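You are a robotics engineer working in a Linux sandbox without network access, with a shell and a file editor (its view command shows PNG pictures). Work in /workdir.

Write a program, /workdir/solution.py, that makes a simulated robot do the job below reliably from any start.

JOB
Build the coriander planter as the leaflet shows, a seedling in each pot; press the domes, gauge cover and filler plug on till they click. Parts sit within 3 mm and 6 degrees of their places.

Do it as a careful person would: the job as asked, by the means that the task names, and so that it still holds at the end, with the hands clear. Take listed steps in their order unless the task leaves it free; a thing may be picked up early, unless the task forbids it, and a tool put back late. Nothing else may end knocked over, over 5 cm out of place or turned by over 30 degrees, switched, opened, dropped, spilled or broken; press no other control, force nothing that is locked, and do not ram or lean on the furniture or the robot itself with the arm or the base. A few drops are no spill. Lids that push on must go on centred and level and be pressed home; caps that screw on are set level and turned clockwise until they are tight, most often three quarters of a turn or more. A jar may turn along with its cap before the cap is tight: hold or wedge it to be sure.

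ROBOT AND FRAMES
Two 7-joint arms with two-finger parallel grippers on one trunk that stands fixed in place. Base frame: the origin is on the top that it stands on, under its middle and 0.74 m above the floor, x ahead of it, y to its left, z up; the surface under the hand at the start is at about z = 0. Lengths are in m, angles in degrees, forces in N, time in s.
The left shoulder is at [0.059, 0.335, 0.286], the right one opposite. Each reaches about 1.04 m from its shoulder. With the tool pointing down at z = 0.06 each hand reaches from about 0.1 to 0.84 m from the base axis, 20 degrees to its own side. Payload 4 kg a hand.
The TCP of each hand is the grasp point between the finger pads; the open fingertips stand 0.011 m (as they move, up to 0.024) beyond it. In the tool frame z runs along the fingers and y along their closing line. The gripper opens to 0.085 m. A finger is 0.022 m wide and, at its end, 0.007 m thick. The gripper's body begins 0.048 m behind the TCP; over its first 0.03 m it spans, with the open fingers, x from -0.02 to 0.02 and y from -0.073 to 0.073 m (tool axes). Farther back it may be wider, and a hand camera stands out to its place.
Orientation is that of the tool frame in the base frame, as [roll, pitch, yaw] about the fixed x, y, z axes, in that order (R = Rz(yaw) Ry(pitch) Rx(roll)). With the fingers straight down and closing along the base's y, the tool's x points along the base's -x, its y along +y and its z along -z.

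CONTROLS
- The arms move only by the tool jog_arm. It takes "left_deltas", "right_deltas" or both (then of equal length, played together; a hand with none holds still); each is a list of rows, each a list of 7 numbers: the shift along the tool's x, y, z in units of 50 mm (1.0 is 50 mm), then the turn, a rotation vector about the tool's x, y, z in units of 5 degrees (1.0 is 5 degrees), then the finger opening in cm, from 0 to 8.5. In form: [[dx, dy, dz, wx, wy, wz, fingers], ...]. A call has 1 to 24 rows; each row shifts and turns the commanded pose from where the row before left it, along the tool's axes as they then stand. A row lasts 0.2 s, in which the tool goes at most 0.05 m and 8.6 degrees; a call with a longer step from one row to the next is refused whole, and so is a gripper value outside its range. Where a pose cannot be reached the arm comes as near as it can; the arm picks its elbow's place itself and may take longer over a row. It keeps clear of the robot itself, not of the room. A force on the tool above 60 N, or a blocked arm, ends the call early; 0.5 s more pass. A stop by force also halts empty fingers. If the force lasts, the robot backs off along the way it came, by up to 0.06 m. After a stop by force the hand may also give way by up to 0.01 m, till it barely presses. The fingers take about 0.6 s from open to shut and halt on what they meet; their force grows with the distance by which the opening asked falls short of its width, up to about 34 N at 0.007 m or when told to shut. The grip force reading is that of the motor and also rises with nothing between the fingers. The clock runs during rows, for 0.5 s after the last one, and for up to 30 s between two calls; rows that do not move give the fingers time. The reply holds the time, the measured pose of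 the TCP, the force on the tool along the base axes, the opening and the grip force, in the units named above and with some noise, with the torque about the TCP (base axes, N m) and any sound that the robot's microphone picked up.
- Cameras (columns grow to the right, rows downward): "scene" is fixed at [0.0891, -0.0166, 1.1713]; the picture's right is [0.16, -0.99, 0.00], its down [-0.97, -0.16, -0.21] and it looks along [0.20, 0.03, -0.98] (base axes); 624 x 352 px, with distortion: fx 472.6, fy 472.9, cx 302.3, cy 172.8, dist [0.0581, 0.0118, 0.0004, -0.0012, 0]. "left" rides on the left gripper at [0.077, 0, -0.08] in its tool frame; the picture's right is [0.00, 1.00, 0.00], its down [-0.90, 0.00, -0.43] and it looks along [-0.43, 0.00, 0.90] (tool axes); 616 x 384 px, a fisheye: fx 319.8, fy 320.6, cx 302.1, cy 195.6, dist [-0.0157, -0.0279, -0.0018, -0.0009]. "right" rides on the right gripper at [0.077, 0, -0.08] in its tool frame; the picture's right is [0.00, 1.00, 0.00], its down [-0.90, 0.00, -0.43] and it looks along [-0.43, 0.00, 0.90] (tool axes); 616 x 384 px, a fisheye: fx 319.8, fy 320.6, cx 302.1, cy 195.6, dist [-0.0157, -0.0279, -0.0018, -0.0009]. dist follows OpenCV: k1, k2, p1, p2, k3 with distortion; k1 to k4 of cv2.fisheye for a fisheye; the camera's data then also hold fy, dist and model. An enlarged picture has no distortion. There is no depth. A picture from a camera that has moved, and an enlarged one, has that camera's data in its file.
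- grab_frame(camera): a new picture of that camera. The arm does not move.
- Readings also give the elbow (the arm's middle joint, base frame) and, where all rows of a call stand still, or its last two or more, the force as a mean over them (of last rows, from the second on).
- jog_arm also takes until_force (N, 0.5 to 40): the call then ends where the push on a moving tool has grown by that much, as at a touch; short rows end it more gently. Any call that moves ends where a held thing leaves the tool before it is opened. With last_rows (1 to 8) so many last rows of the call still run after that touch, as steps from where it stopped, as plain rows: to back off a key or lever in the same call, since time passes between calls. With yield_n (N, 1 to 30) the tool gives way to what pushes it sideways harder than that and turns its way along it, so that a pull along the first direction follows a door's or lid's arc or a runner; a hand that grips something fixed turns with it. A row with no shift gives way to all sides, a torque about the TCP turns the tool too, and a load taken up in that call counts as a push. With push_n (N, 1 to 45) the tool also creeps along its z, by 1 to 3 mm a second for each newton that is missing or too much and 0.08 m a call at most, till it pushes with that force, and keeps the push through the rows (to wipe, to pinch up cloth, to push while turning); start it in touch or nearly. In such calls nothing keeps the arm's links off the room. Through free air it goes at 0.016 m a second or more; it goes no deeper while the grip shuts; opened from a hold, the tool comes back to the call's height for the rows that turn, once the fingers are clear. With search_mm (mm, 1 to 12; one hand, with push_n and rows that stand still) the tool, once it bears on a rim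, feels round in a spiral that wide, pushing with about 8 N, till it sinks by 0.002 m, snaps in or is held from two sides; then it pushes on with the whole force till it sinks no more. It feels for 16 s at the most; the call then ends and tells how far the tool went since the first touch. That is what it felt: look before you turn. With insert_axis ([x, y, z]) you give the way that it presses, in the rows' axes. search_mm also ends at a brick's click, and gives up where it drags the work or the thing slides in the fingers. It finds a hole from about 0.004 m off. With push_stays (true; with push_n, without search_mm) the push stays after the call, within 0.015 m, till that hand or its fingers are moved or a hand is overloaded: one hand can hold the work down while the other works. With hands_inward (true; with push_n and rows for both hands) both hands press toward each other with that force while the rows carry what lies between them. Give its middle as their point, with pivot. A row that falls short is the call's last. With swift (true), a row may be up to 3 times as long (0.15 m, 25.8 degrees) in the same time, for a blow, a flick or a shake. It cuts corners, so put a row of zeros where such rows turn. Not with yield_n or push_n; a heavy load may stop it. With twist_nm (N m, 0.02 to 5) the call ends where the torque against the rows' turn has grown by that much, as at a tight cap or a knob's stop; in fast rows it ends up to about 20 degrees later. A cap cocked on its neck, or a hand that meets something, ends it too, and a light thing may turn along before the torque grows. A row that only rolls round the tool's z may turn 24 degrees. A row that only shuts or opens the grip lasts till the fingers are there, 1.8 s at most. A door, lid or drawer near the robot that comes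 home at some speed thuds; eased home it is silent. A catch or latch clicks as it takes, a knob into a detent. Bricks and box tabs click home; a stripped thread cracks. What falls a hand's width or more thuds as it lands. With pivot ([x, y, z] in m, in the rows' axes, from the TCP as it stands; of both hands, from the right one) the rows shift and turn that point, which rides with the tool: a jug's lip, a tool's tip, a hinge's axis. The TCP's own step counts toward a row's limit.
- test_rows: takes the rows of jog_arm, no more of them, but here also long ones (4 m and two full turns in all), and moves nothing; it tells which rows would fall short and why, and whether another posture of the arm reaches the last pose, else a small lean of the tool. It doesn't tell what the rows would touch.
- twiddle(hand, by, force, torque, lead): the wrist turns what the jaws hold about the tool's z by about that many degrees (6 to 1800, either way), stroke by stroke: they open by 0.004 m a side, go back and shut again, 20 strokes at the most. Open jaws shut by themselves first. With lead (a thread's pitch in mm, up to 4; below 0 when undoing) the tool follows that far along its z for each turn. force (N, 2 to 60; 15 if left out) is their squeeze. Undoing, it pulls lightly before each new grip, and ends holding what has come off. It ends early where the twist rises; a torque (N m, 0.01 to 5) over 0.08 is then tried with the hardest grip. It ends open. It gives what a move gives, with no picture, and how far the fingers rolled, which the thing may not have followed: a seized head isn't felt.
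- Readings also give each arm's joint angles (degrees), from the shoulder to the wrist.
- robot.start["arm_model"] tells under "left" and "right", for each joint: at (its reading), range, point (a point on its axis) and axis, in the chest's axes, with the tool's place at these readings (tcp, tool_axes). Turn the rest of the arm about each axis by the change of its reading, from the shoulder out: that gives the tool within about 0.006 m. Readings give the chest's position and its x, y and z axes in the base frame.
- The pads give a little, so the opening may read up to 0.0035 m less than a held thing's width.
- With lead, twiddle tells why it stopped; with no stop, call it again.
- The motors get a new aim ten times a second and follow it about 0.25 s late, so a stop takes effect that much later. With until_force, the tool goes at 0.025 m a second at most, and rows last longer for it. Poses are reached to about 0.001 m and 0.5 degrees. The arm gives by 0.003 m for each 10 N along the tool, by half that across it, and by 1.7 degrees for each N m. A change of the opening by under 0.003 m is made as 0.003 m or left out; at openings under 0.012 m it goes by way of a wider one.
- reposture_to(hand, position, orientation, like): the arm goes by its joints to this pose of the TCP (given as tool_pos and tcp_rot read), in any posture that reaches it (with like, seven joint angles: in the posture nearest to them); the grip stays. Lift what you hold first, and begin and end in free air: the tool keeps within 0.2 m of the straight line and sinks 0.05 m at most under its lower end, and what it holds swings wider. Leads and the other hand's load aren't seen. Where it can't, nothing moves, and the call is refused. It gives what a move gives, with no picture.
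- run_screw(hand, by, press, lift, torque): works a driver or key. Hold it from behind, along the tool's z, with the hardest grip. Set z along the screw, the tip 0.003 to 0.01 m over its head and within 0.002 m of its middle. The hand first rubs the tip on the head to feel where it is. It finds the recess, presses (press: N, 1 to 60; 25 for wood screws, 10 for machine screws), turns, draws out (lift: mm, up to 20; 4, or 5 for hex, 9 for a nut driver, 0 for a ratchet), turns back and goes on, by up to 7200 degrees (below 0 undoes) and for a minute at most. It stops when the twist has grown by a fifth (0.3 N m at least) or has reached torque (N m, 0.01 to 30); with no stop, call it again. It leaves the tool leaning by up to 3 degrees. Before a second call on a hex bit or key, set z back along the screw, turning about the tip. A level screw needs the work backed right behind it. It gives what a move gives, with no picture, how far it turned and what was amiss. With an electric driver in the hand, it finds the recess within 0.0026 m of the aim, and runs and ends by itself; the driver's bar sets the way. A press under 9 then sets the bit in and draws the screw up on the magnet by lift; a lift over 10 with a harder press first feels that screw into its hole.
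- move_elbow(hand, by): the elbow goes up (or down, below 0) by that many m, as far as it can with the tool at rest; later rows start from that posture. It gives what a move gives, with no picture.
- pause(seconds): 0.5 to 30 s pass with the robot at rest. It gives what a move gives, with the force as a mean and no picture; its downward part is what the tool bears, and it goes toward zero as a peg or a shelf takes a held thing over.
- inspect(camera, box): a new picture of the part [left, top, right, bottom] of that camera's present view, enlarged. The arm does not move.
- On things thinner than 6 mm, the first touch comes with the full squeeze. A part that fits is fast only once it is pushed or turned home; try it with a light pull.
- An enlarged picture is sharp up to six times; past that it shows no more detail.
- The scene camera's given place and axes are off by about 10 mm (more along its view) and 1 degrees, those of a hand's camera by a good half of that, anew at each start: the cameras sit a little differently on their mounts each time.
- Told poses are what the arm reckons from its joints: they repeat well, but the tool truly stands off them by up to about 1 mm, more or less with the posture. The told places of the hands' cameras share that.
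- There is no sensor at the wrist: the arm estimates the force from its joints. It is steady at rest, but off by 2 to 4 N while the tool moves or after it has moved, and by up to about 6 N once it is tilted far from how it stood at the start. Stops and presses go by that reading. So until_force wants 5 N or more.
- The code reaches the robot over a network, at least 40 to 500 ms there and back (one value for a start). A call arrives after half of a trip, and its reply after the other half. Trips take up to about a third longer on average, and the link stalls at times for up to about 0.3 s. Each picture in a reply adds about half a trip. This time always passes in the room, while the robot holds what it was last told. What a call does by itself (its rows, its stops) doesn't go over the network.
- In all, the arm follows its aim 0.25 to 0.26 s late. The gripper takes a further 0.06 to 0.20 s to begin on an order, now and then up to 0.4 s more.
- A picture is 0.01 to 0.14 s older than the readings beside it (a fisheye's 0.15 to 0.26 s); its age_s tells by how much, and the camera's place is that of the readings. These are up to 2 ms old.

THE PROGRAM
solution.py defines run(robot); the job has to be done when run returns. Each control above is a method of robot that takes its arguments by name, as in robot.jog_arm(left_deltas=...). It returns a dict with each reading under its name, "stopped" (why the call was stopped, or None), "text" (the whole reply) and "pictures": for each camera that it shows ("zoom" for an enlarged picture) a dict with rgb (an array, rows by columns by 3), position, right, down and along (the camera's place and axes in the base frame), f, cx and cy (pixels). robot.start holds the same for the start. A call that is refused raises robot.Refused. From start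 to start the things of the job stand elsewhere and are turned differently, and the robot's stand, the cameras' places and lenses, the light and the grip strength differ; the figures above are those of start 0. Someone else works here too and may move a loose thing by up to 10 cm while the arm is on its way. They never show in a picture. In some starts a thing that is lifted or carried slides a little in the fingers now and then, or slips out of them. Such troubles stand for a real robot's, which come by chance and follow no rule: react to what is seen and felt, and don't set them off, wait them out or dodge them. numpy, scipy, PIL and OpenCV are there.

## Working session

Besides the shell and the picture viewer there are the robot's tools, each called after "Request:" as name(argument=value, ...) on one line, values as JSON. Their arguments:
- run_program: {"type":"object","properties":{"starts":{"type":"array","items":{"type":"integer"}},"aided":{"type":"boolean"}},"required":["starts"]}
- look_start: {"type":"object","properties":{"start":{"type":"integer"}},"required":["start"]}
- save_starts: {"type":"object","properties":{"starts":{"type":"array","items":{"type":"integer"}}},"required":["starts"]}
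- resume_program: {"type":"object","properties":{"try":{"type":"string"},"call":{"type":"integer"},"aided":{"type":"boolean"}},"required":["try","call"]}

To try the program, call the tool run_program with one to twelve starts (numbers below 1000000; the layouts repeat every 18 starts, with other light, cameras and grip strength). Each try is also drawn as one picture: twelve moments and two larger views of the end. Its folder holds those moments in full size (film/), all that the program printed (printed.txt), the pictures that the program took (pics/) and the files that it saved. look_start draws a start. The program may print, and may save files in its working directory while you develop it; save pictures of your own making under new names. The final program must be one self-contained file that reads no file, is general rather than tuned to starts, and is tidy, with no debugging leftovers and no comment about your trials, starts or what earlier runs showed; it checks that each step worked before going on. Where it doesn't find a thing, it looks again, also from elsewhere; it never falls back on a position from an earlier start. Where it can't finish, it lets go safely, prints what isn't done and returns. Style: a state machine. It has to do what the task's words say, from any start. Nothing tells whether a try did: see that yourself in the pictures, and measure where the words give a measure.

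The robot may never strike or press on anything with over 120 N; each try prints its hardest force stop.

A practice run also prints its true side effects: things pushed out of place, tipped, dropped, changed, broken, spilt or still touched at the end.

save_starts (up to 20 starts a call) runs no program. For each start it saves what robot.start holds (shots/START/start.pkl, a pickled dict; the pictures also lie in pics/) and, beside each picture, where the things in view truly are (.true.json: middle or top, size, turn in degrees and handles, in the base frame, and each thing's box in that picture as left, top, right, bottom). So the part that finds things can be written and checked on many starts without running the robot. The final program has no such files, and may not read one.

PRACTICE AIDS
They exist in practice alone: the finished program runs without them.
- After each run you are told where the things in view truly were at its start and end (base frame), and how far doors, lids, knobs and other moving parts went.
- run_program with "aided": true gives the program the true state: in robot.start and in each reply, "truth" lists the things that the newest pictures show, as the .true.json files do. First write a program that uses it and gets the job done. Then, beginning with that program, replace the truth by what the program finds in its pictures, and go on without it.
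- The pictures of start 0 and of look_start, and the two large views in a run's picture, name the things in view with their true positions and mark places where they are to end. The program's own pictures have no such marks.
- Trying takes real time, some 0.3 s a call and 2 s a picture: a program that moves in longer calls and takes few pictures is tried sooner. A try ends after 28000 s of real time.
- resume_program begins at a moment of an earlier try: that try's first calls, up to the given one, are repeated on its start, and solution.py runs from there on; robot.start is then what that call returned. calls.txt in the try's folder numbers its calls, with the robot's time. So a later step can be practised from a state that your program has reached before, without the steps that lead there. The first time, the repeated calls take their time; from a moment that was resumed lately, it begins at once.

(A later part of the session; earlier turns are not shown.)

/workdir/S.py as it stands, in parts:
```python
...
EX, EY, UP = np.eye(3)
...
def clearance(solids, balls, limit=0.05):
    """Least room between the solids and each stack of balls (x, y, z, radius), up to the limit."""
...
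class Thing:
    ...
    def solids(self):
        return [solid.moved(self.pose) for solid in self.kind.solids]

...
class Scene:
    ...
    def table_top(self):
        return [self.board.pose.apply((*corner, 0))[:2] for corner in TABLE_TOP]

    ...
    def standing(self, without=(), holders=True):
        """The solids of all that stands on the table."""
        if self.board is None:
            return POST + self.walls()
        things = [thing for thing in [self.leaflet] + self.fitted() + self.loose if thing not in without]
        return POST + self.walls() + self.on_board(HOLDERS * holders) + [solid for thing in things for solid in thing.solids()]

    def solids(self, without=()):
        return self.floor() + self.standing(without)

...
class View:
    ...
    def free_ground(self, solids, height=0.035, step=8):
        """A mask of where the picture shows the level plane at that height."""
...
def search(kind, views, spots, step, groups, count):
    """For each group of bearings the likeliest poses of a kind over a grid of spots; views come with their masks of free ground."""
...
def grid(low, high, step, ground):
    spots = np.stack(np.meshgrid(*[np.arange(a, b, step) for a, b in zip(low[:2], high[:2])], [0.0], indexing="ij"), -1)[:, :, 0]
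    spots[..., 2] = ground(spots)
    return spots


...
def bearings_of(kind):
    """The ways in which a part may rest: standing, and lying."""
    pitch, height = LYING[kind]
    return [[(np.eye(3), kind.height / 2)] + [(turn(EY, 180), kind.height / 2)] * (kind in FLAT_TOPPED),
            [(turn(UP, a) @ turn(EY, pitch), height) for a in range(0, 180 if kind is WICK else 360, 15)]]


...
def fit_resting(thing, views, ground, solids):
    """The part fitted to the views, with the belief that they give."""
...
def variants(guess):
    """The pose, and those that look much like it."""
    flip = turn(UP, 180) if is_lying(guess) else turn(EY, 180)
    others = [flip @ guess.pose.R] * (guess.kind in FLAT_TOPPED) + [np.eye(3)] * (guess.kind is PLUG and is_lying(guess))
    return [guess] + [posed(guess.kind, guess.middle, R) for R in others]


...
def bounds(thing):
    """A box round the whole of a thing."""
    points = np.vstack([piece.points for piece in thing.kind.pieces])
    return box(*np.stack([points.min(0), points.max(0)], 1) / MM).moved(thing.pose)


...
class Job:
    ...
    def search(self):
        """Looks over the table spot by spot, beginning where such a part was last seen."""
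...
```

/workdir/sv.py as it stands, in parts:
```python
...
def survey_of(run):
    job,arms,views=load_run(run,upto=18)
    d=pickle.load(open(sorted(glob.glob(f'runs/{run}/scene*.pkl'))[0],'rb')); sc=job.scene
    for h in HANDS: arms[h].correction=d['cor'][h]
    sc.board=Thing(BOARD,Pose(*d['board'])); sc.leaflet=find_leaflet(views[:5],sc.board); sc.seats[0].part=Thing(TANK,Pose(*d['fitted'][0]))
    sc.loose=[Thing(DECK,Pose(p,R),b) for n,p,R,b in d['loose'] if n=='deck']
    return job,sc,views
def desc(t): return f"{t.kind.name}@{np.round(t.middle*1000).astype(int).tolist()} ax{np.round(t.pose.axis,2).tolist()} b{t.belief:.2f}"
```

```bash
cd /workdir && cat src/h_job.py
```

```text
# ---------------------------------------------------------------- the job

State = Enum("State", "SURVEY CHOOSE SEARCH APPROACH GRASP RESET CARRY INSERT PRESS VERIFY RECOVER DONE")

HOVER = 0.07
HOPELESS = 16
MOST_SETBACKS, MOST_TRIES, MOST_SWEEPS = 40, 16, 3
SURVEY_SPOTS = ((0.12, 0.40), (-0.11, 0.42), (-0.16, 0.14), (0.10, 0.14))


class Job:
    """The state machine: each state is a method that returns the next state."""

    def __init__(self, robot):
        self.scene = Scene()
        self.arms = [Arm(robot, hand, self.scene) for hand in HANDS]
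        self.arms[0].other, self.arms[1].other = self.arms[::-1]
        self.arm, self.seat, self.part, self.views = self.arms[0], None, None, []
        self.taken, self.last_seen, self.sweep = None, {}, []
        self.setbacks, self.sweeps, self.misses, self.tries = 0, 0, 0, dict.fromkeys(self.scene.seats, 0)

    def run(self):
        state = State.SURVEY
        while state is not State.DONE:
            try:
                state = getattr(self, state.name.lower())()
            except Setback as setback:
                self.setbacks += 1
                print(f"{state.name.lower()}: {setback}")
                state = State.RECOVER if self.setbacks < MOST_SETBACKS else State.DONE
        self.finish()

    def use(self, arm):
        self.arm = arm.other
        arm.other.park()
        self.arm = arm

    # Getting to know the table.

    def survey(self):
        views = []
        for arm in self.arms:
            self.use(arm)
            self.calibrate(arm)
            for x, y in SURVEY_SPOTS:
                views.append(arm.look_at(self.scene.board.pose.apply((x, y * arm.side, 0)), 0.44, (0, 12, 24)))
        take_stock(self.scene, views, *self.scene.table_top())
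        self.seat = self.next_seat()
        return State.CHOOSE

    def calibrate(self, arm):
        """Finds board, leaflet, tank and deck, and from several views of them how the hand's camera sits."""
        scene, aside = self.scene, 0.03 * self.setbacks * heading(130 * self.setbacks)
        views = [arm.look_at(np.array([0.36, y * arm.side, 0]) + aside, 0.44, (0, 12)) for y in (0.2, -0.03)]
        for x, z, yaw in ((0.38, 0.2, 100), (0.36, 0.28, 180), (0.38, 0.22, 260)):
            arm.go_to_any([(0, [Pose(np.array([x, -0.04, z]) + aside, tool_down(yaw - 40 * arm.side))], None)], OPEN)
            views.append(arm.snap())
        if scene.board is None:
            tank, deck = calibrate(arm, views, [find_fixture(kind, views, np.array([0.36, 0]), 0.25, 0.012) for kind in (TANK, DECK)])
            board = find_board(views, [tank, deck])
            scene.board, scene.leaflet, scene.seats[0].part, scene.loose = board, find_leaflet(views, board), tank, [deck]
        else:
            calibrate(arm, views, [find_again(thing, views, [], 0.5) for thing in (scene.seats[0].part, scene.loose[0])])

    def look(self, point, distance, sides, without):
        """Looks at a point from one side or two."""
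        self.views = []
        for leans in ((15, 30), (0, 15, 30))[-sides:]:
            self.views.append(self.arm.look_at(point, distance, leans, without, self.views))

    def look_round(self, point, sides=2):
        """Takes stock of what lies round a point."""
        point = point * (1, 1, 0) + UP * (self.scene.ground(point[None])[0] + 0.01)
        aimed_at = [part for part in self.scene.loose if np.linalg.norm((part.middle - point)[:2]) < 0.015]
        self.look(point, 0.3, sides, aimed_at)
        low, high = self.scene.table_top()
        take_stock(self.scene, self.views, np.maximum(point[:2] - 0.14, low), np.minimum(point[:2] + 0.14, high), aimed_at)

    def find_planter(self):
        """Looks for the planter afresh; True if it has moved."""
        scene, carrier = self.scene, self.scene.carrier()
        self.look(carrier.middle, 0.34, 2, scene.fitted())
        found = find_again(carrier, self.views, scene.standing(scene.fitted()), 0.7)
        moved = apart(found.pose, carrier.pose)[0] > 0.002
        scene.move_planter(found.pose @ carrier.pose.inverse())
        return moved

    def search(self):
        """Looks over the table spot by spot, beginning where such a part was last seen."""
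        if not self.sweep:
            self.sweeps += 1
            if self.sweeps > MOST_SWEEPS:
                return State.DONE
            low, high = self.scene.table_top()
            spots = grid(low + 0.04 * (self.sweeps + 1), high - 0.03, 0.18, lambda spots: 0).reshape(-1, 3)
            hint = self.last_seen.get(self.seat.kind, self.scene.board.middle)
            self.sweep = [hint] + sorted(spots, key=lambda spot: np.linalg.norm(spot - hint) + 0.6 * (spot[1] * hint[1] < 0))
        spot = self.sweep.pop(0)
        self.use(self.arms[int(spot[1] < 0)])
        self.look_round(spot, min(self.sweeps, 2))
        return State.CHOOSE

    # Picking a part.

    def choose(self):
        """Picks the part for the next seat; but first one that has strayed onto the planter, or else one that is in its way."""
        scene, seat = self.scene, self.next_seat()
        if seat is None:
            return State.DONE
        if seat is not self.seat:
            self.seat, self.sweep, self.sweeps = seat, [], 0
        parts = [part for part in scene.loose if part.kind is seat.kind]
        if not parts:
            return State.SEARCH
        self.tries[seat] += 1
        if self.tries[seat] > MOST_TRIES:
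            return State.DONE
        strays = [part for part in scene.loose if near([bounds(scene.carrier())], part.middle, 0.03) and scene.is_over_planter(part.middle)]
        neighbours = [other for other in scene.loose if other not in parts and any(near(other.solids(), part.middle, 0.09) for part in parts)]
        neighbours = [other for other in neighbours if other.kind.round]
        best = self.easiest(strays) or self.easiest(parts, HOPELESS) or self.easiest(neighbours, HOPELESS) or self.easiest(parts)
        if best is None:
            self.use(self.arms[int(parts[0].middle[1] < 0)])
            self.look_round(parts[0].middle)
            raise Setback(f"no {seat.kind.name} can be taken")
        arm, self.part = best
        self.use(arm)
        return State.APPROACH

    def next_seat(self):
        return next((seat for seat in self.scene.seats if seat.part is None), None)

    def options(self, part):
        """Each arm's ways to take the part, as (cost, stops, hold)."""
        clear = clear_holds(part, self.scene.standing([part]) + self.arm.guard + self.arm.other.guard, self.scene.floor())
        handover = {arm: REGRASP * (not self.serves(arm)) for arm in self.arms}
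        stops = [[backed_off(hold.tool, HOVER), hold.tool, lifted(hold.tool, part)] for hold in clear]
        return {arm: [(hold.cost + cost * hold.is_from_above(part), way, hold) for hold, way in zip(clear, stops)]
                for arm, cost in handover.items()}

    def serves(self, arm):
        """Whether the arm reaches the present seat."""
        kind = self.seat.kind
        height = GRIPS[kind][1] + 20 if kind.round else 35
        return arm.reaches_down(self.seat.pose(height).p)[0]

    def easiest(self, parts, limit=np.inf):
        """The arm and the part that go best together, at a cost under the limit; or None."""
        choices = []
        for part in parts:
            for arm, options in self.options(part).items():
                if options:
                    costs = arm.costs(options, OPEN, self.scene.solids() + arm.other.guard)
                    across = max(0, -arm.side * part.middle[1]) * 5
                    choices.append((costs.min() + across + 0.3 * (arm is not self.arm) + 10 * max(0, SURE - part.belief), arm, part))
        choices = [choice for choice in choices if choice[0] < limit]
        return min(choices, key=lambda choice: choice[0])[1:] if choices else None

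    def approach(self):
        """Looks at the part from nearby, as it may have been moved."""
        kind, expected = self.part.kind, self.part.middle
        self.last_seen[kind] = expected
        if kind is DECK:
            self.find_planter()
            self.look(expected, 0.38, 2, [self.part])
            self.part.pose = find_again(self.part, self.views, self.scene.standing([self.part])).pose
            return State.GRASP
        self.look_round(expected)
        found = [part for part in self.scene.loose if part.kind is kind and np.linalg.norm(part.middle - expected) < 0.025]
        if not found:
            return State.CHOOSE
        self.part = found[0]
        return State.GRASP

    def grasp(self):
        arm, part, scene = self.arm, self.part, self.scene
        options = self.options(part)[arm]
        best = arm.first_reachable(options, OPEN)
        if best is None:
            arm.shunned += [stops[0] for _, stops, _ in options] * 3
            raise Setback(f"the {arm.hand} arm finds no way to the {part.kind.name}")
        route, stops, hold = best
        arm.shunned.append(stops[0])
        arm.travel(route, OPEN)
        hold = self.aim(hold)
        arm.opening = hold.opening
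        arm.line(backed_off(hold.tool, HOVER - 0.015))
        if not arm.would_reach(hold.tool):
            raise Setback(f"the {part.kind.name} is out of reach this way")
        if not arm.feel(hold.tool, 0.005, 9) or apart(arm.pose, hold.tool)[0] > 0.003:
            raise Setback(f"the hand met something on its way to the {part.kind.name}")
        arm.fingers(0)
        if not -0.003 - 0.08 * hold.width < arm.gap - hold.width < 0.004:
            scene.mirages.append(part)
            raise Setback(f"the fingers missed the {part.kind.name}")
        scene.loose.remove(part)
        arm.shunned.pop()
        self.taken = part.kind
        arm.take(part, hold)
        arm.line(lifted(arm.pose, part), 0.012)
        ready = part.kind is self.seat.kind and hold.is_from_above(part) and self.serves(arm)
        return State.CARRY if ready else State.RESET

    def aim(self, planned):
        """The hold nearest to the planned one, after a last look at the part."""
        arm, part, scene = self.arm, self.part, self.scene
        view, solids = arm.snap(part.points()), scene.solids([part])
        fit = fit_resting(part, self.views + [view], scene.ground, solids)
        fit, = refine([Guess(fit, Pose(fit.middle, np.eye(3)), (1.5, 1.5, 0.7, 0, 0, 0))], [view], (3, 2, 1.2), solids)
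        share, amount = support(fit, [view], solids)
        if fit.belief < LIKELY - 0.1 or (share < 0.2 and amount > 0.3):
            scene.mirages.append(part)
            self.look_round(part.middle)
            raise Setback(f"the {part.kind.name} is not where it was seen")
        part.pose = fit.pose
        alike = [(cost + apart(hold.tool, planned.tool)[1] / 2, stops, hold) for cost, stops, hold in self.options(part)[arm]
                 if apart(hold.tool, planned.tool)[1] < 25]
        for _, stops, hold in sorted(alike, key=lambda option: option[0]):
            if arm.can_go_on(arm.q, [arm.pose] + stops, arm.obstacles()):
                return hold
        raise Setback(f"there is no room to take the {part.kind.name} this way")

    # Bringing it somewhere.

    def placings(self, goals, hover):
        """Options for putting the held part at any of the (cost, pose) goals with room to let go."""
        arm = self.arm
        tools = [goal @ arm.load.pose.inverse() for _, goal in goals]
        rooms = hand_room(tools, arm.hold.width, arm.hold.width + 0.008, self.scene.standing() + arm.guard + arm.other.guard, self.scene.floor())
        return [(cost + max(0, 0.012 - room) * 120, [tool.shifted(hover * UP), tool, backed_off(tool, HOVER)], goal)
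                for (cost, goal), tool, room in zip(goals, tools, rooms) if room > 0.0005]

    def reset(self):
        """Stands the part on a free spot, or lays it there, so that it can be taken again in a better way."""
        arm, scene, kind = self.arm, self.scene, self.arm.load.kind
        _, goal = arm.go_to_any(self.placings(self.free_places(), 0.05))
        arm.measure_load(arm.snap(arm.held().points()))
        arm.feel(arm.tool_for(goal.shifted(0.008 * UP)), 0.005, 7)
        arm.feel(arm.tool_for(goal.shifted(-0.004 * UP)), MM, 5)
        if arm.held().pose.p[2] > goal.p[2] + 0.009:
            arm.shunned.append(arm.tool_for(goal.shifted(0.05 * UP)))
            self.lift_clear()
            self.look_round(goal.p)
            raise Setback(f"the spot for the {kind.name} is not free")
        scene.loose.append(Thing(kind, goal, 1.0))
        self.taken = None
        arm.let_go(HOVER)
        return State.CHOOSE

    def free_places(self):
        """Poses in which to set the held part down, each with a cost."""
        arm, scene, kind = self.arm, self.scene, self.arm.load.kind
        if kind is DECK:
            return [(0, self.part.pose)]
        R, height = set_down_bearing(arm.load, arm.hold.width)
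        takers = [one for one in (arm, arm.other) if self.serves(one) or kind is not self.seat.kind] or self.arms
        spots = free_spots(scene, 0.01 + (GRIPS[kind][2] * MM if abs(R[2, 2]) > 0.8 else kind.height) / 2, arm, takers)
        goals = [(cost, posed(kind, spot + height * UP, turn(UP, yaw) @ R).pose) for spot, cost in spots for yaw in range(0, 360, 20)]
        if goals and is_lying(Thing(kind, goals[0][1])):
            tools, width = [tool for _, goal in goals for tool in uprighting_tools(Thing(kind, goal))], GRIPS[kind][2] * MM
            options = [(0, [backed_off(tool, HOVER), tool], None) for tool in tools]
            later = np.min([one.costs(options, OPEN, scene.solids()) + (one is not arm) for one in self.arms], 0)
            later[hand_room(tools, width, width + 0.016, scene.standing(), []) < 0.008] = np.inf
            goals = [(cost + min(more, 2 * REGRASP), goal) for (cost, goal), more in zip(goals, later.reshape(-1, 2).min(1))]
        return goals

    def carry(self):
        """Brings the part over its seat."""
        arm, seat, scene = self.arm, self.seat, self.scene
        goals = []
        for yaw in range(0, 360, 15) if seat.kind.round else [0]:
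            goal = seat.pose(max(seat.aim, 0)) @ Pose(np.zeros(3), turn(UP, yaw))
            eye = (goal.shifted(seat.entry * MM * UP) @ arm.load.pose.inverse() @ arm.mount).p
            ring = seat.pose(seat.entry + 2).apply(circle(0, 0, 0, 20, 12))
            goals.append((2 * hidden(scene.standing(), ring, eye).mean(), goal))
        arm.go_to_any(self.placings(goals, (seat.free + 30) * MM))
        if seat.kind.round and self.locate_seat(arm.snap()) < 0.2:
            if self.find_planter():
                return State.CARRY
            arm.go_to_any(self.placings(goals, (seat.free + 30) * MM))
        arm.measure_load(arm.snap(arm.held().points()))
        if not arm.feel(arm.tool_for(seat.pose(seat.free + 12)), 0.005, 8):
            self.lift_clear()
            self.look_round(seat.pose().p)
            raise Setback(f"something is in the way of the {seat.kind.name}")
        self.misses = 0
        return State.INSERT

    def locate_seat(self, view):
        """Corrects the planter's pose, and that of the pot that takes the part, from a view; returns the belief in it."""
        scene, host = self.scene, self.seat.host.part
        carrier, held = scene.carrier(), self.arm.held().solids()
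        solids = scene.standing([carrier, scene.seats[0].part]) + held
        fit, = refine([Guess(carrier, carrier.pose, (3, 3, 0.3, 0.1, 0.1, 0.7))], [view], (5, 3, 1.5, 1), solids)
        belief = support(fit, [view], solids)[0]
        if belief > 0.2:
            scene.move_planter(fit.pose @ carrier.pose.inverse())
        if host.kind.round:
            solids = scene.standing([host]) + held
            host.pose = refine([Guess(host, host.pose, (1, 1, 0.5, 0.3, 0.3, 0))], [view], (2, 1.2, 0.8), solids)[0].pose
        return belief

    def height(self):
        """How far the held part is above its seat, in mm."""
        return self.seat.pose().local(self.arm.held().pose.p)[2] / MM

    def insert(self):
        """Lines the part up by sight and lowers it by feel."""
        arm, seat = self.arm, self.seat
        arm.clicked = False
        if abs(self.height() - seat.entry - 10) > 3:
            arm.feel(arm.tool_for(seat.pose(seat.entry + 10)), 0.005, 7)
        view = arm.snap()
        self.locate_seat(view)
        arm.measure_load(view, self.scene.standing(), SLIDES + SHOVES * bool(self.misses))
        if angle_between(arm.load.pose.axis, -UP) > 9:
            raise Setback(f"the {seat.kind.name} sits askew in the fingers")
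        arm.feel(arm.tool_for(seat.pose(seat.entry + 3)), 0.003, 7)
        if arm.feel(arm.tool_for(seat.pose(seat.aim)), 0.0015 if seat.entry < 20 else 0.003, 6) and self.height() < -3.5:
            return self.try_again("does not land")
        if self.height() > seat.jam:
            arm.push(12, 5, search_mm=4)
        if self.height() > seat.jam:
            return self.try_again("does not go in")
        return State.PRESS if seat.clicks else self.release()

    def press(self):
        for force in (28, 40):
            self.arm.push(force, 12)
            if self.arm.clicked:
                return self.release()
        return self.try_again("does not click")

    def try_again(self, trouble):
        self.misses += 1
        if self.misses > 2:
            raise Setback(f"the {self.seat.kind.name} {trouble}")
        self.arm.line(self.arm.pose.shifted(UP * max(self.seat.entry + 10 - self.height(), 4) * MM), 0.005)
        return State.INSERT

    def release(self):
        self.seat.part = Thing(self.seat.kind, self.seat.pose())
        self.arm.let_go(HOVER)
        return State.VERIFY

    # Checking, and putting things right.

    def is_home(self, seat, views):
        part = seat.part
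        solids = self.scene.standing([part] + [seat.host.part] * (part.kind is DECK))
        fit, = refine([Guess(part, part.pose, (2, 2, 2, 2, 2, 0 if part.kind.round else 1))], views, (4, 2, 1.2), solids)
        seen = support(fit, views, solids)[0] > 0.3 or (part.kind is SEEDLING and any(is_planted(seat.host.part, view) for view in views))
        off = np.abs(seat.pose().local(fit.pose.p)) / MM
        return seen and (off < (3.5, 3.5, 3)).all() and angle_between(fit.pose.axis, UP) < 6

    def verify(self):
        seat, scene = self.seat, self.scene
        if not (self.is_home(seat, [self.arm.snap()]) or self.arm.clicked):
            self.look(seat.part.middle, 0.24, 2, [seat.part])
            if not self.is_home(seat, self.views):
                seat.part = None
                raise Setback(f"the {seat.kind.name} is not home")
        self.taken = None
        if not scene.wanted(seat.kind):
            scene.loose = [other for other in scene.loose if other.kind is not seat.kind]
        return State.CHOOSE

    def lift_clear(self):
        arm = self.arm
        arm.jog(between(arm.pose, arm.pose.shifted(UP * np.clip(0.27 - arm.pose.p[2], 0.001, 0.09)), 0.015, 5))

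    def recover(self):
        """Frees the hand, and looks for a part that has got away."""
        arm, scene = self.arm, self.scene
        if arm.load:
            self.lift_clear()
            return State.RESET
        if arm.pose.p[2] < 0.25:
            arm.fingers(min(OPEN, arm.gap + 0.012))
            arm.jog(between(arm.pose, backed_off(arm.pose, 0.05), 0.015, 5))
        if self.seat is None and not scene.seats[1].part:
            return State.SURVEY
        if self.taken and self.seat.part is None:
            kind, self.taken, self.sweep = self.taken, None, []
            self.look_for_lost(kind, arm.pose.p)
        return State.VERIFY if self.taken else State.CHOOSE

    def look_for_lost(self, kind, point):
        """Looks for a part that has left the fingers about here: in its seat, and lying about."""
        scene, seat = self.scene, self.seat
        self.last_seen[kind] = point
        at_seat = kind is seat.kind and np.linalg.norm((point - seat.pose().p)[:2]) < 0.08
        if kind is DECK:
            scene.loose.append(Thing(DECK, seat.pose() if at_seat else self.part.pose, 1.0))
            return
        if at_seat:
            self.look(seat.pose(kind.height / MM / 2).p, 0.24, 2, [])
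            perched = find_perched(seat, self.views, scene)
            if perched:
                scene.loose.append(perched)
                return
        self.look_round(point)

    def finish(self):
        """Sets down what is still held, lifts both hands clear and tells what is not done."""
        for arm in self.arms:
            with suppress(Setback):
                if arm.load:
                    arm.feel(arm.pose.shifted(-UP * arm.pose.p[2]), 0.005, 6)
                    arm.let_go(HOVER)
            with suppress(Setback):
                arm.park()
        left = [seat.kind.name for seat in self.scene.seats if seat.part is None]
        print("Not fitted: " + ", ".join(left) if left else "The planter is built.")


def run(robot):
    Job(robot).run()
```

```bash
cd /workdir && cat x_debug.py; cat lg.sh; cat sv.py; cat t38.py; cat ed.py; cat rp.py; cat ld.py
```

```text
# ---- debugging hooks
import time, pickle, traceback, sys as _sys
_LOG = open('log.txt', 'w')
_T0 = time.process_time(); _N = [0]; _J = []
def log(*a):
    j = _J[0] if _J else None
    print(f"[{max(x.reply['time_s'] for x in j.arms) if j else 0:6.1f} c{_N[0]} cpu{time.process_time()-_T0:.0f}]", *a, file=_LOG, flush=True)
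def mm(v): return np.round(np.asarray(v)*1000, 1).tolist()
def desc(t): return f"{t.kind.name}@{np.round(t.middle*1000).astype(int).tolist()} ax{np.round(t.pose.axis,2).tolist()} b{t.belief:.2f}"
class _Robot:
    def __init__(s, r): s.r = r; s.start = r.start; s.Refused = r.Refused; s.pics = []
    def __getattr__(s, name):
        def call(**kw):
            _N[0] += 1
            try: rep = getattr(s.r, name)(**kw)
            except s.Refused as e:
                _N[0] -= 1; log('REFUSED', name, str(e)[:500], {k: np.round(v, 3).tolist() for k, v in kw.items() if k in ('like', 'position', 'orientation')}, [a.q.tolist() for a in _J[0].arms]); raise
            opts = {k: v for k, v in kw.items() if not k.endswith('deltas') and k not in ('like','position','orientation','box','camera')}
            h = 'left' if 'left_deltas' in kw else 'right' if 'right_deltas' in kw else kw.get('hand')
            if name == 'inspect': s.pics.append(_N[0])
            extra = [l for l in rep['text'].split('\n') if not l.startswith(('head pan', 'hardest press', 'stops so far', 'left_', 'right_', 'time_s', 'chest', 'Picture', 'pictures', 'left joints', 'right joints'))] if name != 'inspect' else ''
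            extra = [l.replace('the force on the tool changed by as much as was asked', 'touch').split('; the commanded pose')[0] for l in extra]
            if h and h+'_tool_pos' in rep and (opts or rep['stopped'] or extra or np.linalg.norm(rep[h+'_contact_force']) > 7 or _STATE[0] in ('INSERT', 'PRESS')):
                log('   ', name, opts, mm(rep[h+'_tool_pos']), 'F', rep[h+'_contact_force'], 'gap', rep[h+'_finger_gap'], ' | '.join(extra)[:400])
            elif name == 'test_rows' and 'fall short' in rep['text']: log('   ', rep['text'][:300])
            return rep
        return call
def overlay(view, things, name, solids=()):
    im = np.clip((view.image[:, :, ::-1]-10)*max(1, 110/view.image.mean()), 0, 255).astype(np.uint8).copy()
    for k, t in enumerate(things):
        P = t.pose.apply(outline(t.kind, t.pose.local(view.camera.p), 100 if t.kind.round else 300)[0])
        for u, v in view.project(P[~hidden(view.blockers+list(solids), P, view.camera.p)]):
            if abs(u) < 3000 and abs(v) < 3000: cv2.circle(im, (int(u*8), int(v*8)), 7, [(0,0,255),(255,0,255),(0,255,255)][k%3], -1, cv2.LINE_AA, 3)
    cv2.imwrite(f'o{_N[0]:03d}_{name}.jpg', im, [cv2.IMWRITE_JPEG_QUALITY, 88])
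def _wrap(cls, name, after=None, before=None):
    f = getattr(cls, name)
    def g(self, *a, **k):
        if before: before(self, *a)
        try: r = f(self, *a, **k)
        except Setback as e:
            if name in [s.name.lower() for s in State] and not hasattr(e, 'told'): log('SETBACK', name, e); e.told = 1
            raise
        if after: after(self, r, *a)
        return r
    setattr(cls, name, g)
_STATE = ['']
for _s in State:
    if hasattr(Job, _s.name.lower()): _wrap(Job, _s.name.lower(), before=lambda j, n=_s.name: _STATE.__setitem__(0, n) or log(n, j.arm.hand, (desc(j.part) if n in ('APPROACH','GRASP') else '')))
def _scene(j): return dict(leaflet=(j.scene.leaflet.pose.p, j.scene.leaflet.pose.R), board=(j.scene.board.pose.p, j.scene.board.pose.R), fitted=[(s.part.pose.p, s.part.pose.R) if s.part else None for s in j.scene.seats],
    loose=[(t.kind.name, t.pose.p, t.pose.R, t.belief) for t in j.scene.loose], cor={a.hand: a.correction for a in j.arms}, q={a.hand: a.q for a in j.arms})
def _dump(j): pickle.dump(_scene(j), open(f'scene{_N[0]:03d}.pkl', 'wb'))
_wrap(Job, 'survey', lambda j, r: (_dump(j), log('\n  '.join(desc(t) for t in [j.scene.board, j.scene.leaflet, j.scene.seats[0].part]+sorted(j.scene.loose, key=lambda t: t.kind.name)), [(mm(a.correction[:3]), np.degrees(a.correction[3:]).round(2).tolist()) for a in j.arms])))
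_wrap(Job, 'look_round', lambda j, r, *a: overlay(j.views[0], [t for t in j.scene.loose if j.views[0].frames(t.middle)], 'look'))
_wrap(Job, 'grasp', lambda j, r: j.arm.load and log('    held', desc(j.part), 'gap', mm(j.arm.gap), 'w', mm(j.arm.hold.width), 'open', mm(j.arm.hold.opening), f'cost {j.arm.hold.cost:.1f} tilt {angle_between(j.arm.pose.axis,-UP):.0f} slant {angle_between(j.arm.load.pose.axis,-UP):.0f}', 'foot', mm(j.arm.load.pose.p), 'ax', j.arm.load.pose.axis.round(3)))
_SUP = []
_support = support
def support(t, views, solids=()):
    r = _support(t, views, solids); _SUP.append((t, r)); del _SUP[:-70]; return r
def _inhand(a, r, v, *x):
    j = _J[0]; n = 1 if a.load.belief > SURE and _SUP[-1][1][0] == a.load.belief else len(x[1] if len(x)>1 else SLIDES)
    log('    in hand foot', mm(a.load.pose.p), 'ax', a.load.pose.axis.round(3), f'b{a.load.belief:.2f}', ' '.join(f'{s[1][0]*100:.0f}' for s in _SUP[-n:][:5]) if n > 1 else '')
    overlay(v, [a.held()]+([j.seat.host.part] if j.seat and j.seat.host.part else []), 'hand')
_wrap(Arm, 'measure_load', _inhand)
_wrap(Job, 'aim', lambda j, r, *a: log('    aim', desc(j.part), f'shift {mm(_SUP[-1][0].pose.p-_SUP[-2][0].pose.p)} all {_SUP[-2][1][0]:.2f} close {_SUP[-1][1][0]:.2f}/{_SUP[-1][1][1]:.1f}'))
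_wrap(Job, 'locate_seat', lambda j, r, *a: log('    seat', mm(j.seat.pose().p), f'yaw {heading_of(j.scene.carrier().pose.R[:,0]):.2f} b{r:.2f}'))
_wrap(Arm, 'let_go', before=lambda a, *x: log('    let go', mm(a.held().pose.p), 'rel seat', mm(_J[0].seat.pose().local(a.held().pose.p)), 'clicked' if a.clicked else ''))
def _home(j, r, seat, views):
    t, b = _SUP[-1]; log('    check', t.kind.name, mm(seat.pose().local(t.pose.p)), f'tilt {angle_between(t.pose.axis,UP):.1f} b{b[0]:.2f}/{b[1]:.1f}', 'ok' if r else 'BAD')
    overlay(views[0], [t], 'check')
_wrap(Job, 'is_home', _home)
_wrap(Job, 'try_again', before=lambda j, t: log('AGAIN', t, f'{j.height():.1f}'))
_follow = Arm.follow
def _fol(a, poses):
    if poses: q = a.chain.follow(a.q, poses)[0][-1]
    try: _follow(a, poses)
    finally:
        if poses:
            e0, e1 = a.chain.forward(q)[3][3], a.chain.forward(a.q)[3][3]
            room = clearance(a.scene.walls(), a.link_balls(a.q), 0.3)
            if np.linalg.norm(e0-e1) > 0.02 or room < 0.012: log('    elbow off', mm(e1-e0), 'room', mm(room), a.q.tolist())
Arm.follow = _fol
_META = []
def _snap(a, v, *x):
    _META.append(dict(call=_N[0], hand=a.hand, pose=(a.pose.p, a.pose.R), gap=a.gap, q={b.hand: b.q for b in (a, a.other)}, cor=a.correction.copy(), state=_STATE[0],
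        load=a.load and (a.load.kind.name, a.load.pose.p, a.load.pose.R), scene=a.scene.board and _scene(_J[0]), seat=_J[0].seat and a.scene.seats.index(_J[0].seat)))
    pickle.dump(_META, open('views.pkl', 'wb'))
_wrap(Arm, 'snap', _snap)
MOST_SETBACKS, MOST_SWEEPS = 10, 1
_wrap(Arm, 'fingers', lambda a, r, o: o == 0 and log('    shut', mm(a.gap), a.reply[a.hand+'_gripper_force']))
def run(robot):
    pickle.dump(dict(robot.start), open('start.pkl', 'wb'))
    j = Job(_Robot(robot)); _J.append(j)
    try: j.run()
    except Exception: log(traceback.format_exc()); print(traceback.format_exc()[-600:])
    log('END setbacks', j.setbacks)
#!/bin/bash
# lg.sh run from to
awk -v a=${2:-0} -v b=${3:-9999} '{ if (match($0,/ c[0-9]+ cpu/)) c=substr($0,RSTART+2,RLENGTH-6)+0; if (c>=a && c<=b) print }' runs/$1/log.txt | sed -E 's/^\[ *[0-9.]+ (c[0-9]+) cpu[0-9]+\]/\1/; s/jog_arm //; s/\(right hand\)|\(left hand\)//; s/  +/ /g' | cut -c1-${W:-200}
"""Offline survey of a run."""
from ld import *
import S
def survey_of(run):
    job,arms,views=load_run(run,upto=18)
    d=pickle.load(open(sorted(glob.glob(f'runs/{run}/scene*.pkl'))[0],'rb')); sc=job.scene
    for h in HANDS: arms[h].correction=d['cor'][h]
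    sc.board=Thing(BOARD,Pose(*d['board'])); sc.leaflet=find_leaflet(views[:5],sc.board); sc.seats[0].part=Thing(TANK,Pose(*d['fitted'][0]))
    sc.loose=[Thing(DECK,Pose(p,R),b) for n,p,R,b in d['loose'] if n=='deck']
    return job,sc,views
def desc(t): return f"{t.kind.name}@{np.round(t.middle*1000).astype(int).tolist()} ax{np.round(t.pose.axis,2).tolist()} b{t.belief:.2f}"
from sv import *
import sys
job,sc,views=survey_of(sys.argv[1]); tgt=np.array(eval(sys.argv[2]))/1000; kind=eval(sys.argv[3])
V=views[5:9]+views[14:18]
taken=sc.standing(holders=False); masked=[(v,v.free_ground(taken)) for v in V]
spots=grid(*sc.table_top(),0.005,sc.ground)
spots[clearance(taken, np.dstack([spots + 0.014 * UP, np.full(spots.shape[:2], 0.005)])[:, :, None]) < 0, 2] = -1
for k,g in enumerate(search(kind,masked,spots,0.005,bearings_of(kind)[1:],40)):
    print(k,desc(g),[round(fit_resting(o,V,sc.ground,sc.solids()).belief,2) for o in variants(g)])
def sub(p, *pairs):
    s=open(p).read()
    for a,b in pairs:
        assert a in s, (p,a)
        s=s.replace(a,b)
    open(p,'w').write(s)
"""Restores a job on the kinematic robot from a snap of a run."""
import pickle, numpy as np, S, fake
from S import *
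KINDS={k.name:k for k in list(LYING)+[DECK]}
def restore(run, call):
    n=int(run.split('start')[1]); start=pickle.load(open(f'runs/{run}/start.pkl','rb')); robot=fake.Fake(start); j=Job(robot)
    m=[m for m in pickle.load(open(f'runs/{run}/views.pkl','rb')) if m['call']<=call][-1]; d=m['scene']
    j.scene.board=Thing(BOARD,Pose(*d['board']))
    j.scene.leaflet=Thing(LEAFLET,Pose(*d['leaflet']) if 'leaflet' in d else Pose(*d['board'])@Pose(np.array([0.195,0.005,0]),np.eye(3)))
    for s,f in zip(j.scene.seats,d['fitted']): s.part=f and Thing(s.kind,Pose(*f))
    j.scene.loose=[Thing(KINDS[k],Pose(p,R),b) for k,p,R,b in d['loose']]
    for a in j.arms: robot.q[a.hand]=np.array(m['q'][a.hand]); a.correction=d['cor'][a.hand]
    robot.gap[m['hand']]=m['gap']
    for a in j.arms: a.read(robot.reply())
    j.arm=j.arms[HANDS.index(m['hand'])]; j.seat=j.scene.seats[m['seat']]
    return j,robot,m
"""Loads the zoom pictures of a run as views."""
import json, glob, pickle, os, time, cv2, numpy as np
from S import *
import fake
from mont import mont
def load_run(run, hands=None, upto=None):
    n = int(run.split('start')[1]); robot = fake.Fake(n % 18)
    job = Job(robot); arms = {a.hand: a for a in job.arms}
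    meta = pickle.load(open(f'runs/{run}/views.pkl','rb')) if os.path.exists(f'runs/{run}/views.pkl') else None
    views = []
    for i, f in enumerate(sorted(glob.glob(f'runs/{run}/pics/*zoom.json'))[:upto]):
        d = json.load(open(f)); d['rgb'] = cv2.imread(f[:-4]+'png')[:, :, ::-1]
        if meta:
            if i >= len(meta): break
            m = meta[i]
            for h in HANDS: arms[h].q = m['q'][h]; arms[h].pose = arms[h].chain.pose(m['q'][h])
            a = arms[m['hand']]; a.pose = Pose(*m['pose']); gap = m['gap']
            extra = [s.grown(0.008) for s in a.links()[:3] + a.other.body()]
        else:
            a = arms[hands(i)]; a.pose = camera_pose(d) @ a.mount.inverse(); gap = 0.085; extra = []; m = {}
        v = View(d, a, [s.moved(a.pose).grown(0.002) for s in finger_solids(gap)] + extra); v.rgb = d['rgb']; v.meta = m; v.file = f
        views.append(v)
    return job, arms, views
from ov import draw
```

```bash
cd /workdir && export OMP_NUM_THREADS=1 && cat > t38.py <<'E'
from sv import *
import sys
job,sc,views=survey_of(sys.argv[1]); tgt=np.array(eval(sys.argv[2]))/1000; kind=eval(sys.argv[3])
V=views[5:9]+views[14:18]
taken=sc.standing(holders=False); masked=[(v,v.free_ground(taken)) for v in V]
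spots=grid(*sc.table_top(),0.005,sc.ground)
barred=[bounds(sc.seats[0].part),bounds(sc.leaflet)]
spots[clearance(taken+barred, np.dstack([spots + 0.014 * UP, np.full(spots.shape[:2], 0.005)])[:, :, None]) < 0, 2] = -1
for k,g in enumerate(search(kind,masked,spots,0.005,bearings_of(kind)[1:],20)):
    print(k,desc(g),[(round(f.belief,2),np.round(f.middle*1000).tolist()) for f in [fit_resting(o,V,sc.ground,sc.solids()) for o in variants(g)]])
E
timeout 300 python3 t38.py 020_start57 174,-25,35 DOME; cat t37.py; timeout 100 python3 t37.py 020_start57 174,-25,35
```

```text
0 dome@[445, -339, 38] ax[0.97, 0.26, -0.01] b0.00 [(np.float64(0.88), [447.0, -342.0, 38.0]), (np.float64(0.6), [444.0, -343.0, 41.0])]
1 dome@[340, -259, 38] ax[-0.5, 0.87, -0.01] b0.00 [(np.float64(0.9), [339.0, -260.0, 37.0]), (np.float64(0.59), [340.0, -263.0, 38.0])]
2 dome@[510, -234, 38] ax[-1.0, 0.0, -0.01] b0.00 [(np.float64(0.87), [510.0, -234.0, 37.0]), (np.float64(0.6), [514.0, -235.0, 38.0])]
3 dome@[575, 346, 26] ax[-1.0, 0.0, -0.01] b0.00 [(np.float64(0.46), [572.0, 341.0, 26.0]), (np.float64(0.28), [571.0, 342.0, 31.0])]
4 dome@[420, -114, 50] ax[0.0, 1.0, -0.01] b0.00 [(np.float64(0.27), [417.0, -119.0, 50.0]), (np.float64(0.3), [417.0, -113.0, 50.0])]
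5 dome@[145, 306, 26] ax[-1.0, 0.0, -0.01] b0.00 [(np.float64(0.3), [148.0, 307.0, 24.0]), (np.float64(0.31), [149.0, 302.0, 25.0])]
6 dome@[140, -269, 26] ax[-0.26, -0.97, -0.01] b0.00 [(np.float64(0.24), [138.0, -269.0, 28.0]), (np.float64(0.26), [142.0, -271.0, 28.0])]
7 dome@[335, 251, 38] ax[-0.0, -1.0, -0.01] b0.00 [(np.float64(0.31), [334.0, 250.0, 38.0]), (np.float64(0.31), [335.0, 255.0, 42.0])]
8 dome@[220, 196, 38] ax[-0.0, -1.0, -0.01] b0.00 [(np.float64(0.39), [220.0, 197.0, 38.0]), (np.float64(0.31), [220.0, 199.0, 38.0])]
9 dome@[165, -19, 26] ax[-0.97, 0.26, -0.01] b0.00 [(np.float64(0.56), [169.0, -24.0, 40.0]), (np.float64(0.4), [168.0, -23.0, 38.0])]
10 dome@[220, -364, 38] ax[-0.0, -1.0, -0.01] b0.00 [(np.float64(0.24), [220.0, -366.0, 39.0]), (np.float64(0.2), [219.0, -370.0, 37.0])]
11 dome@[415, -74, 50] ax[0.0, 1.0, -0.01] b0.00 [(np.float64(0.32), [415.0, -79.0, 54.0]), (np.float64(0.34), [415.0, -75.0, 53.0])]
12 dome@[535, 346, 26] ax[1.0, 0.0, -0.01] b0.00 [(np.float64(0.31), [530.0, 346.0, 40.0]), (np.float64(0.24), [535.0, 345.0, 39.0])]
13 dome@[240, 231, 38] ax[0.87, 0.5, -0.01] b0.00 [(np.float64(0.27), [239.0, 233.0, 40.0]), (np.float64(0.21), [241.0, 232.0, 38.0])]
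14 dome@[415, -4, 50] ax[-0.0, -1.0, -0.01] b0.00 [(np.float64(0.31), [415.0, -6.0, 53.0]), (np.float64(0.33), [415.0, -5.0, 52.0])]
15 dome@[415, -44, 50] ax[-0.0, -1.0, -0.01] b0.00 [(np.float64(0.32), [414.0, -44.0, 55.0]), (np.float64(0.3), [415.0, -43.0, 54.0])]
16 dome@[485, 326, 38] ax[0.97, 0.26, -0.01] b0.00 [(np.float64(0.19), [490.0, 327.0, 39.0]), (np.float64(0.22), [486.0, 326.0, 40.0])]
17 dome@[415, 81, 50] ax[0.0, 1.0, -0.01] b0.00 [(np.float64(0.3), [416.0, 83.0, 51.0]), (np.float64(0.27), [417.0, 79.0, 51.0])]
18 dome@[415, 21, 50] ax[-0.0, -1.0, -0.01] b0.00 [(np.float64(0.31), [418.0, 19.0, 48.0]), (np.float64(0.25), [420.0, 20.0, 51.0])]
19 dome@[415, 61, 50] ax[0.0, 1.0, -0.01] b0.00 [(np.float64(0.3), [417.0, 58.0, 48.0]), (np.float64(0.22), [417.0, 59.0, 49.0])]
from ld import *
import sys
run=sys.argv[1]; tgt=np.array(eval(sys.argv[2]))/1000
job,arms,views=load_run(run,upto=18)
d=pickle.load(open(sorted(glob.glob(f'runs/{run}/scene*.pkl'))[0],'rb')); board=Pose(*d['board'])
for h in HANDS: arms[h].correction=d['cor'][h]
ims=[]
for i,v in enumerate(views):
    if v.frames(tgt,10) and not hidden(v.blockers,tgt[None],v.camera.p)[0]:
        u,w=v.project(tgt).astype(int); im=np.pad(v.rgb[:,:,::-1],((120,120),(120,120),(0,0)))[w:w+240,u:u+240].copy()
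        cv2.putText(im,str(i),(3,15),0,0.5,(0,0,255),1); ims.append(im)
mont(ims,'tmp/a.jpg',5,360)
```

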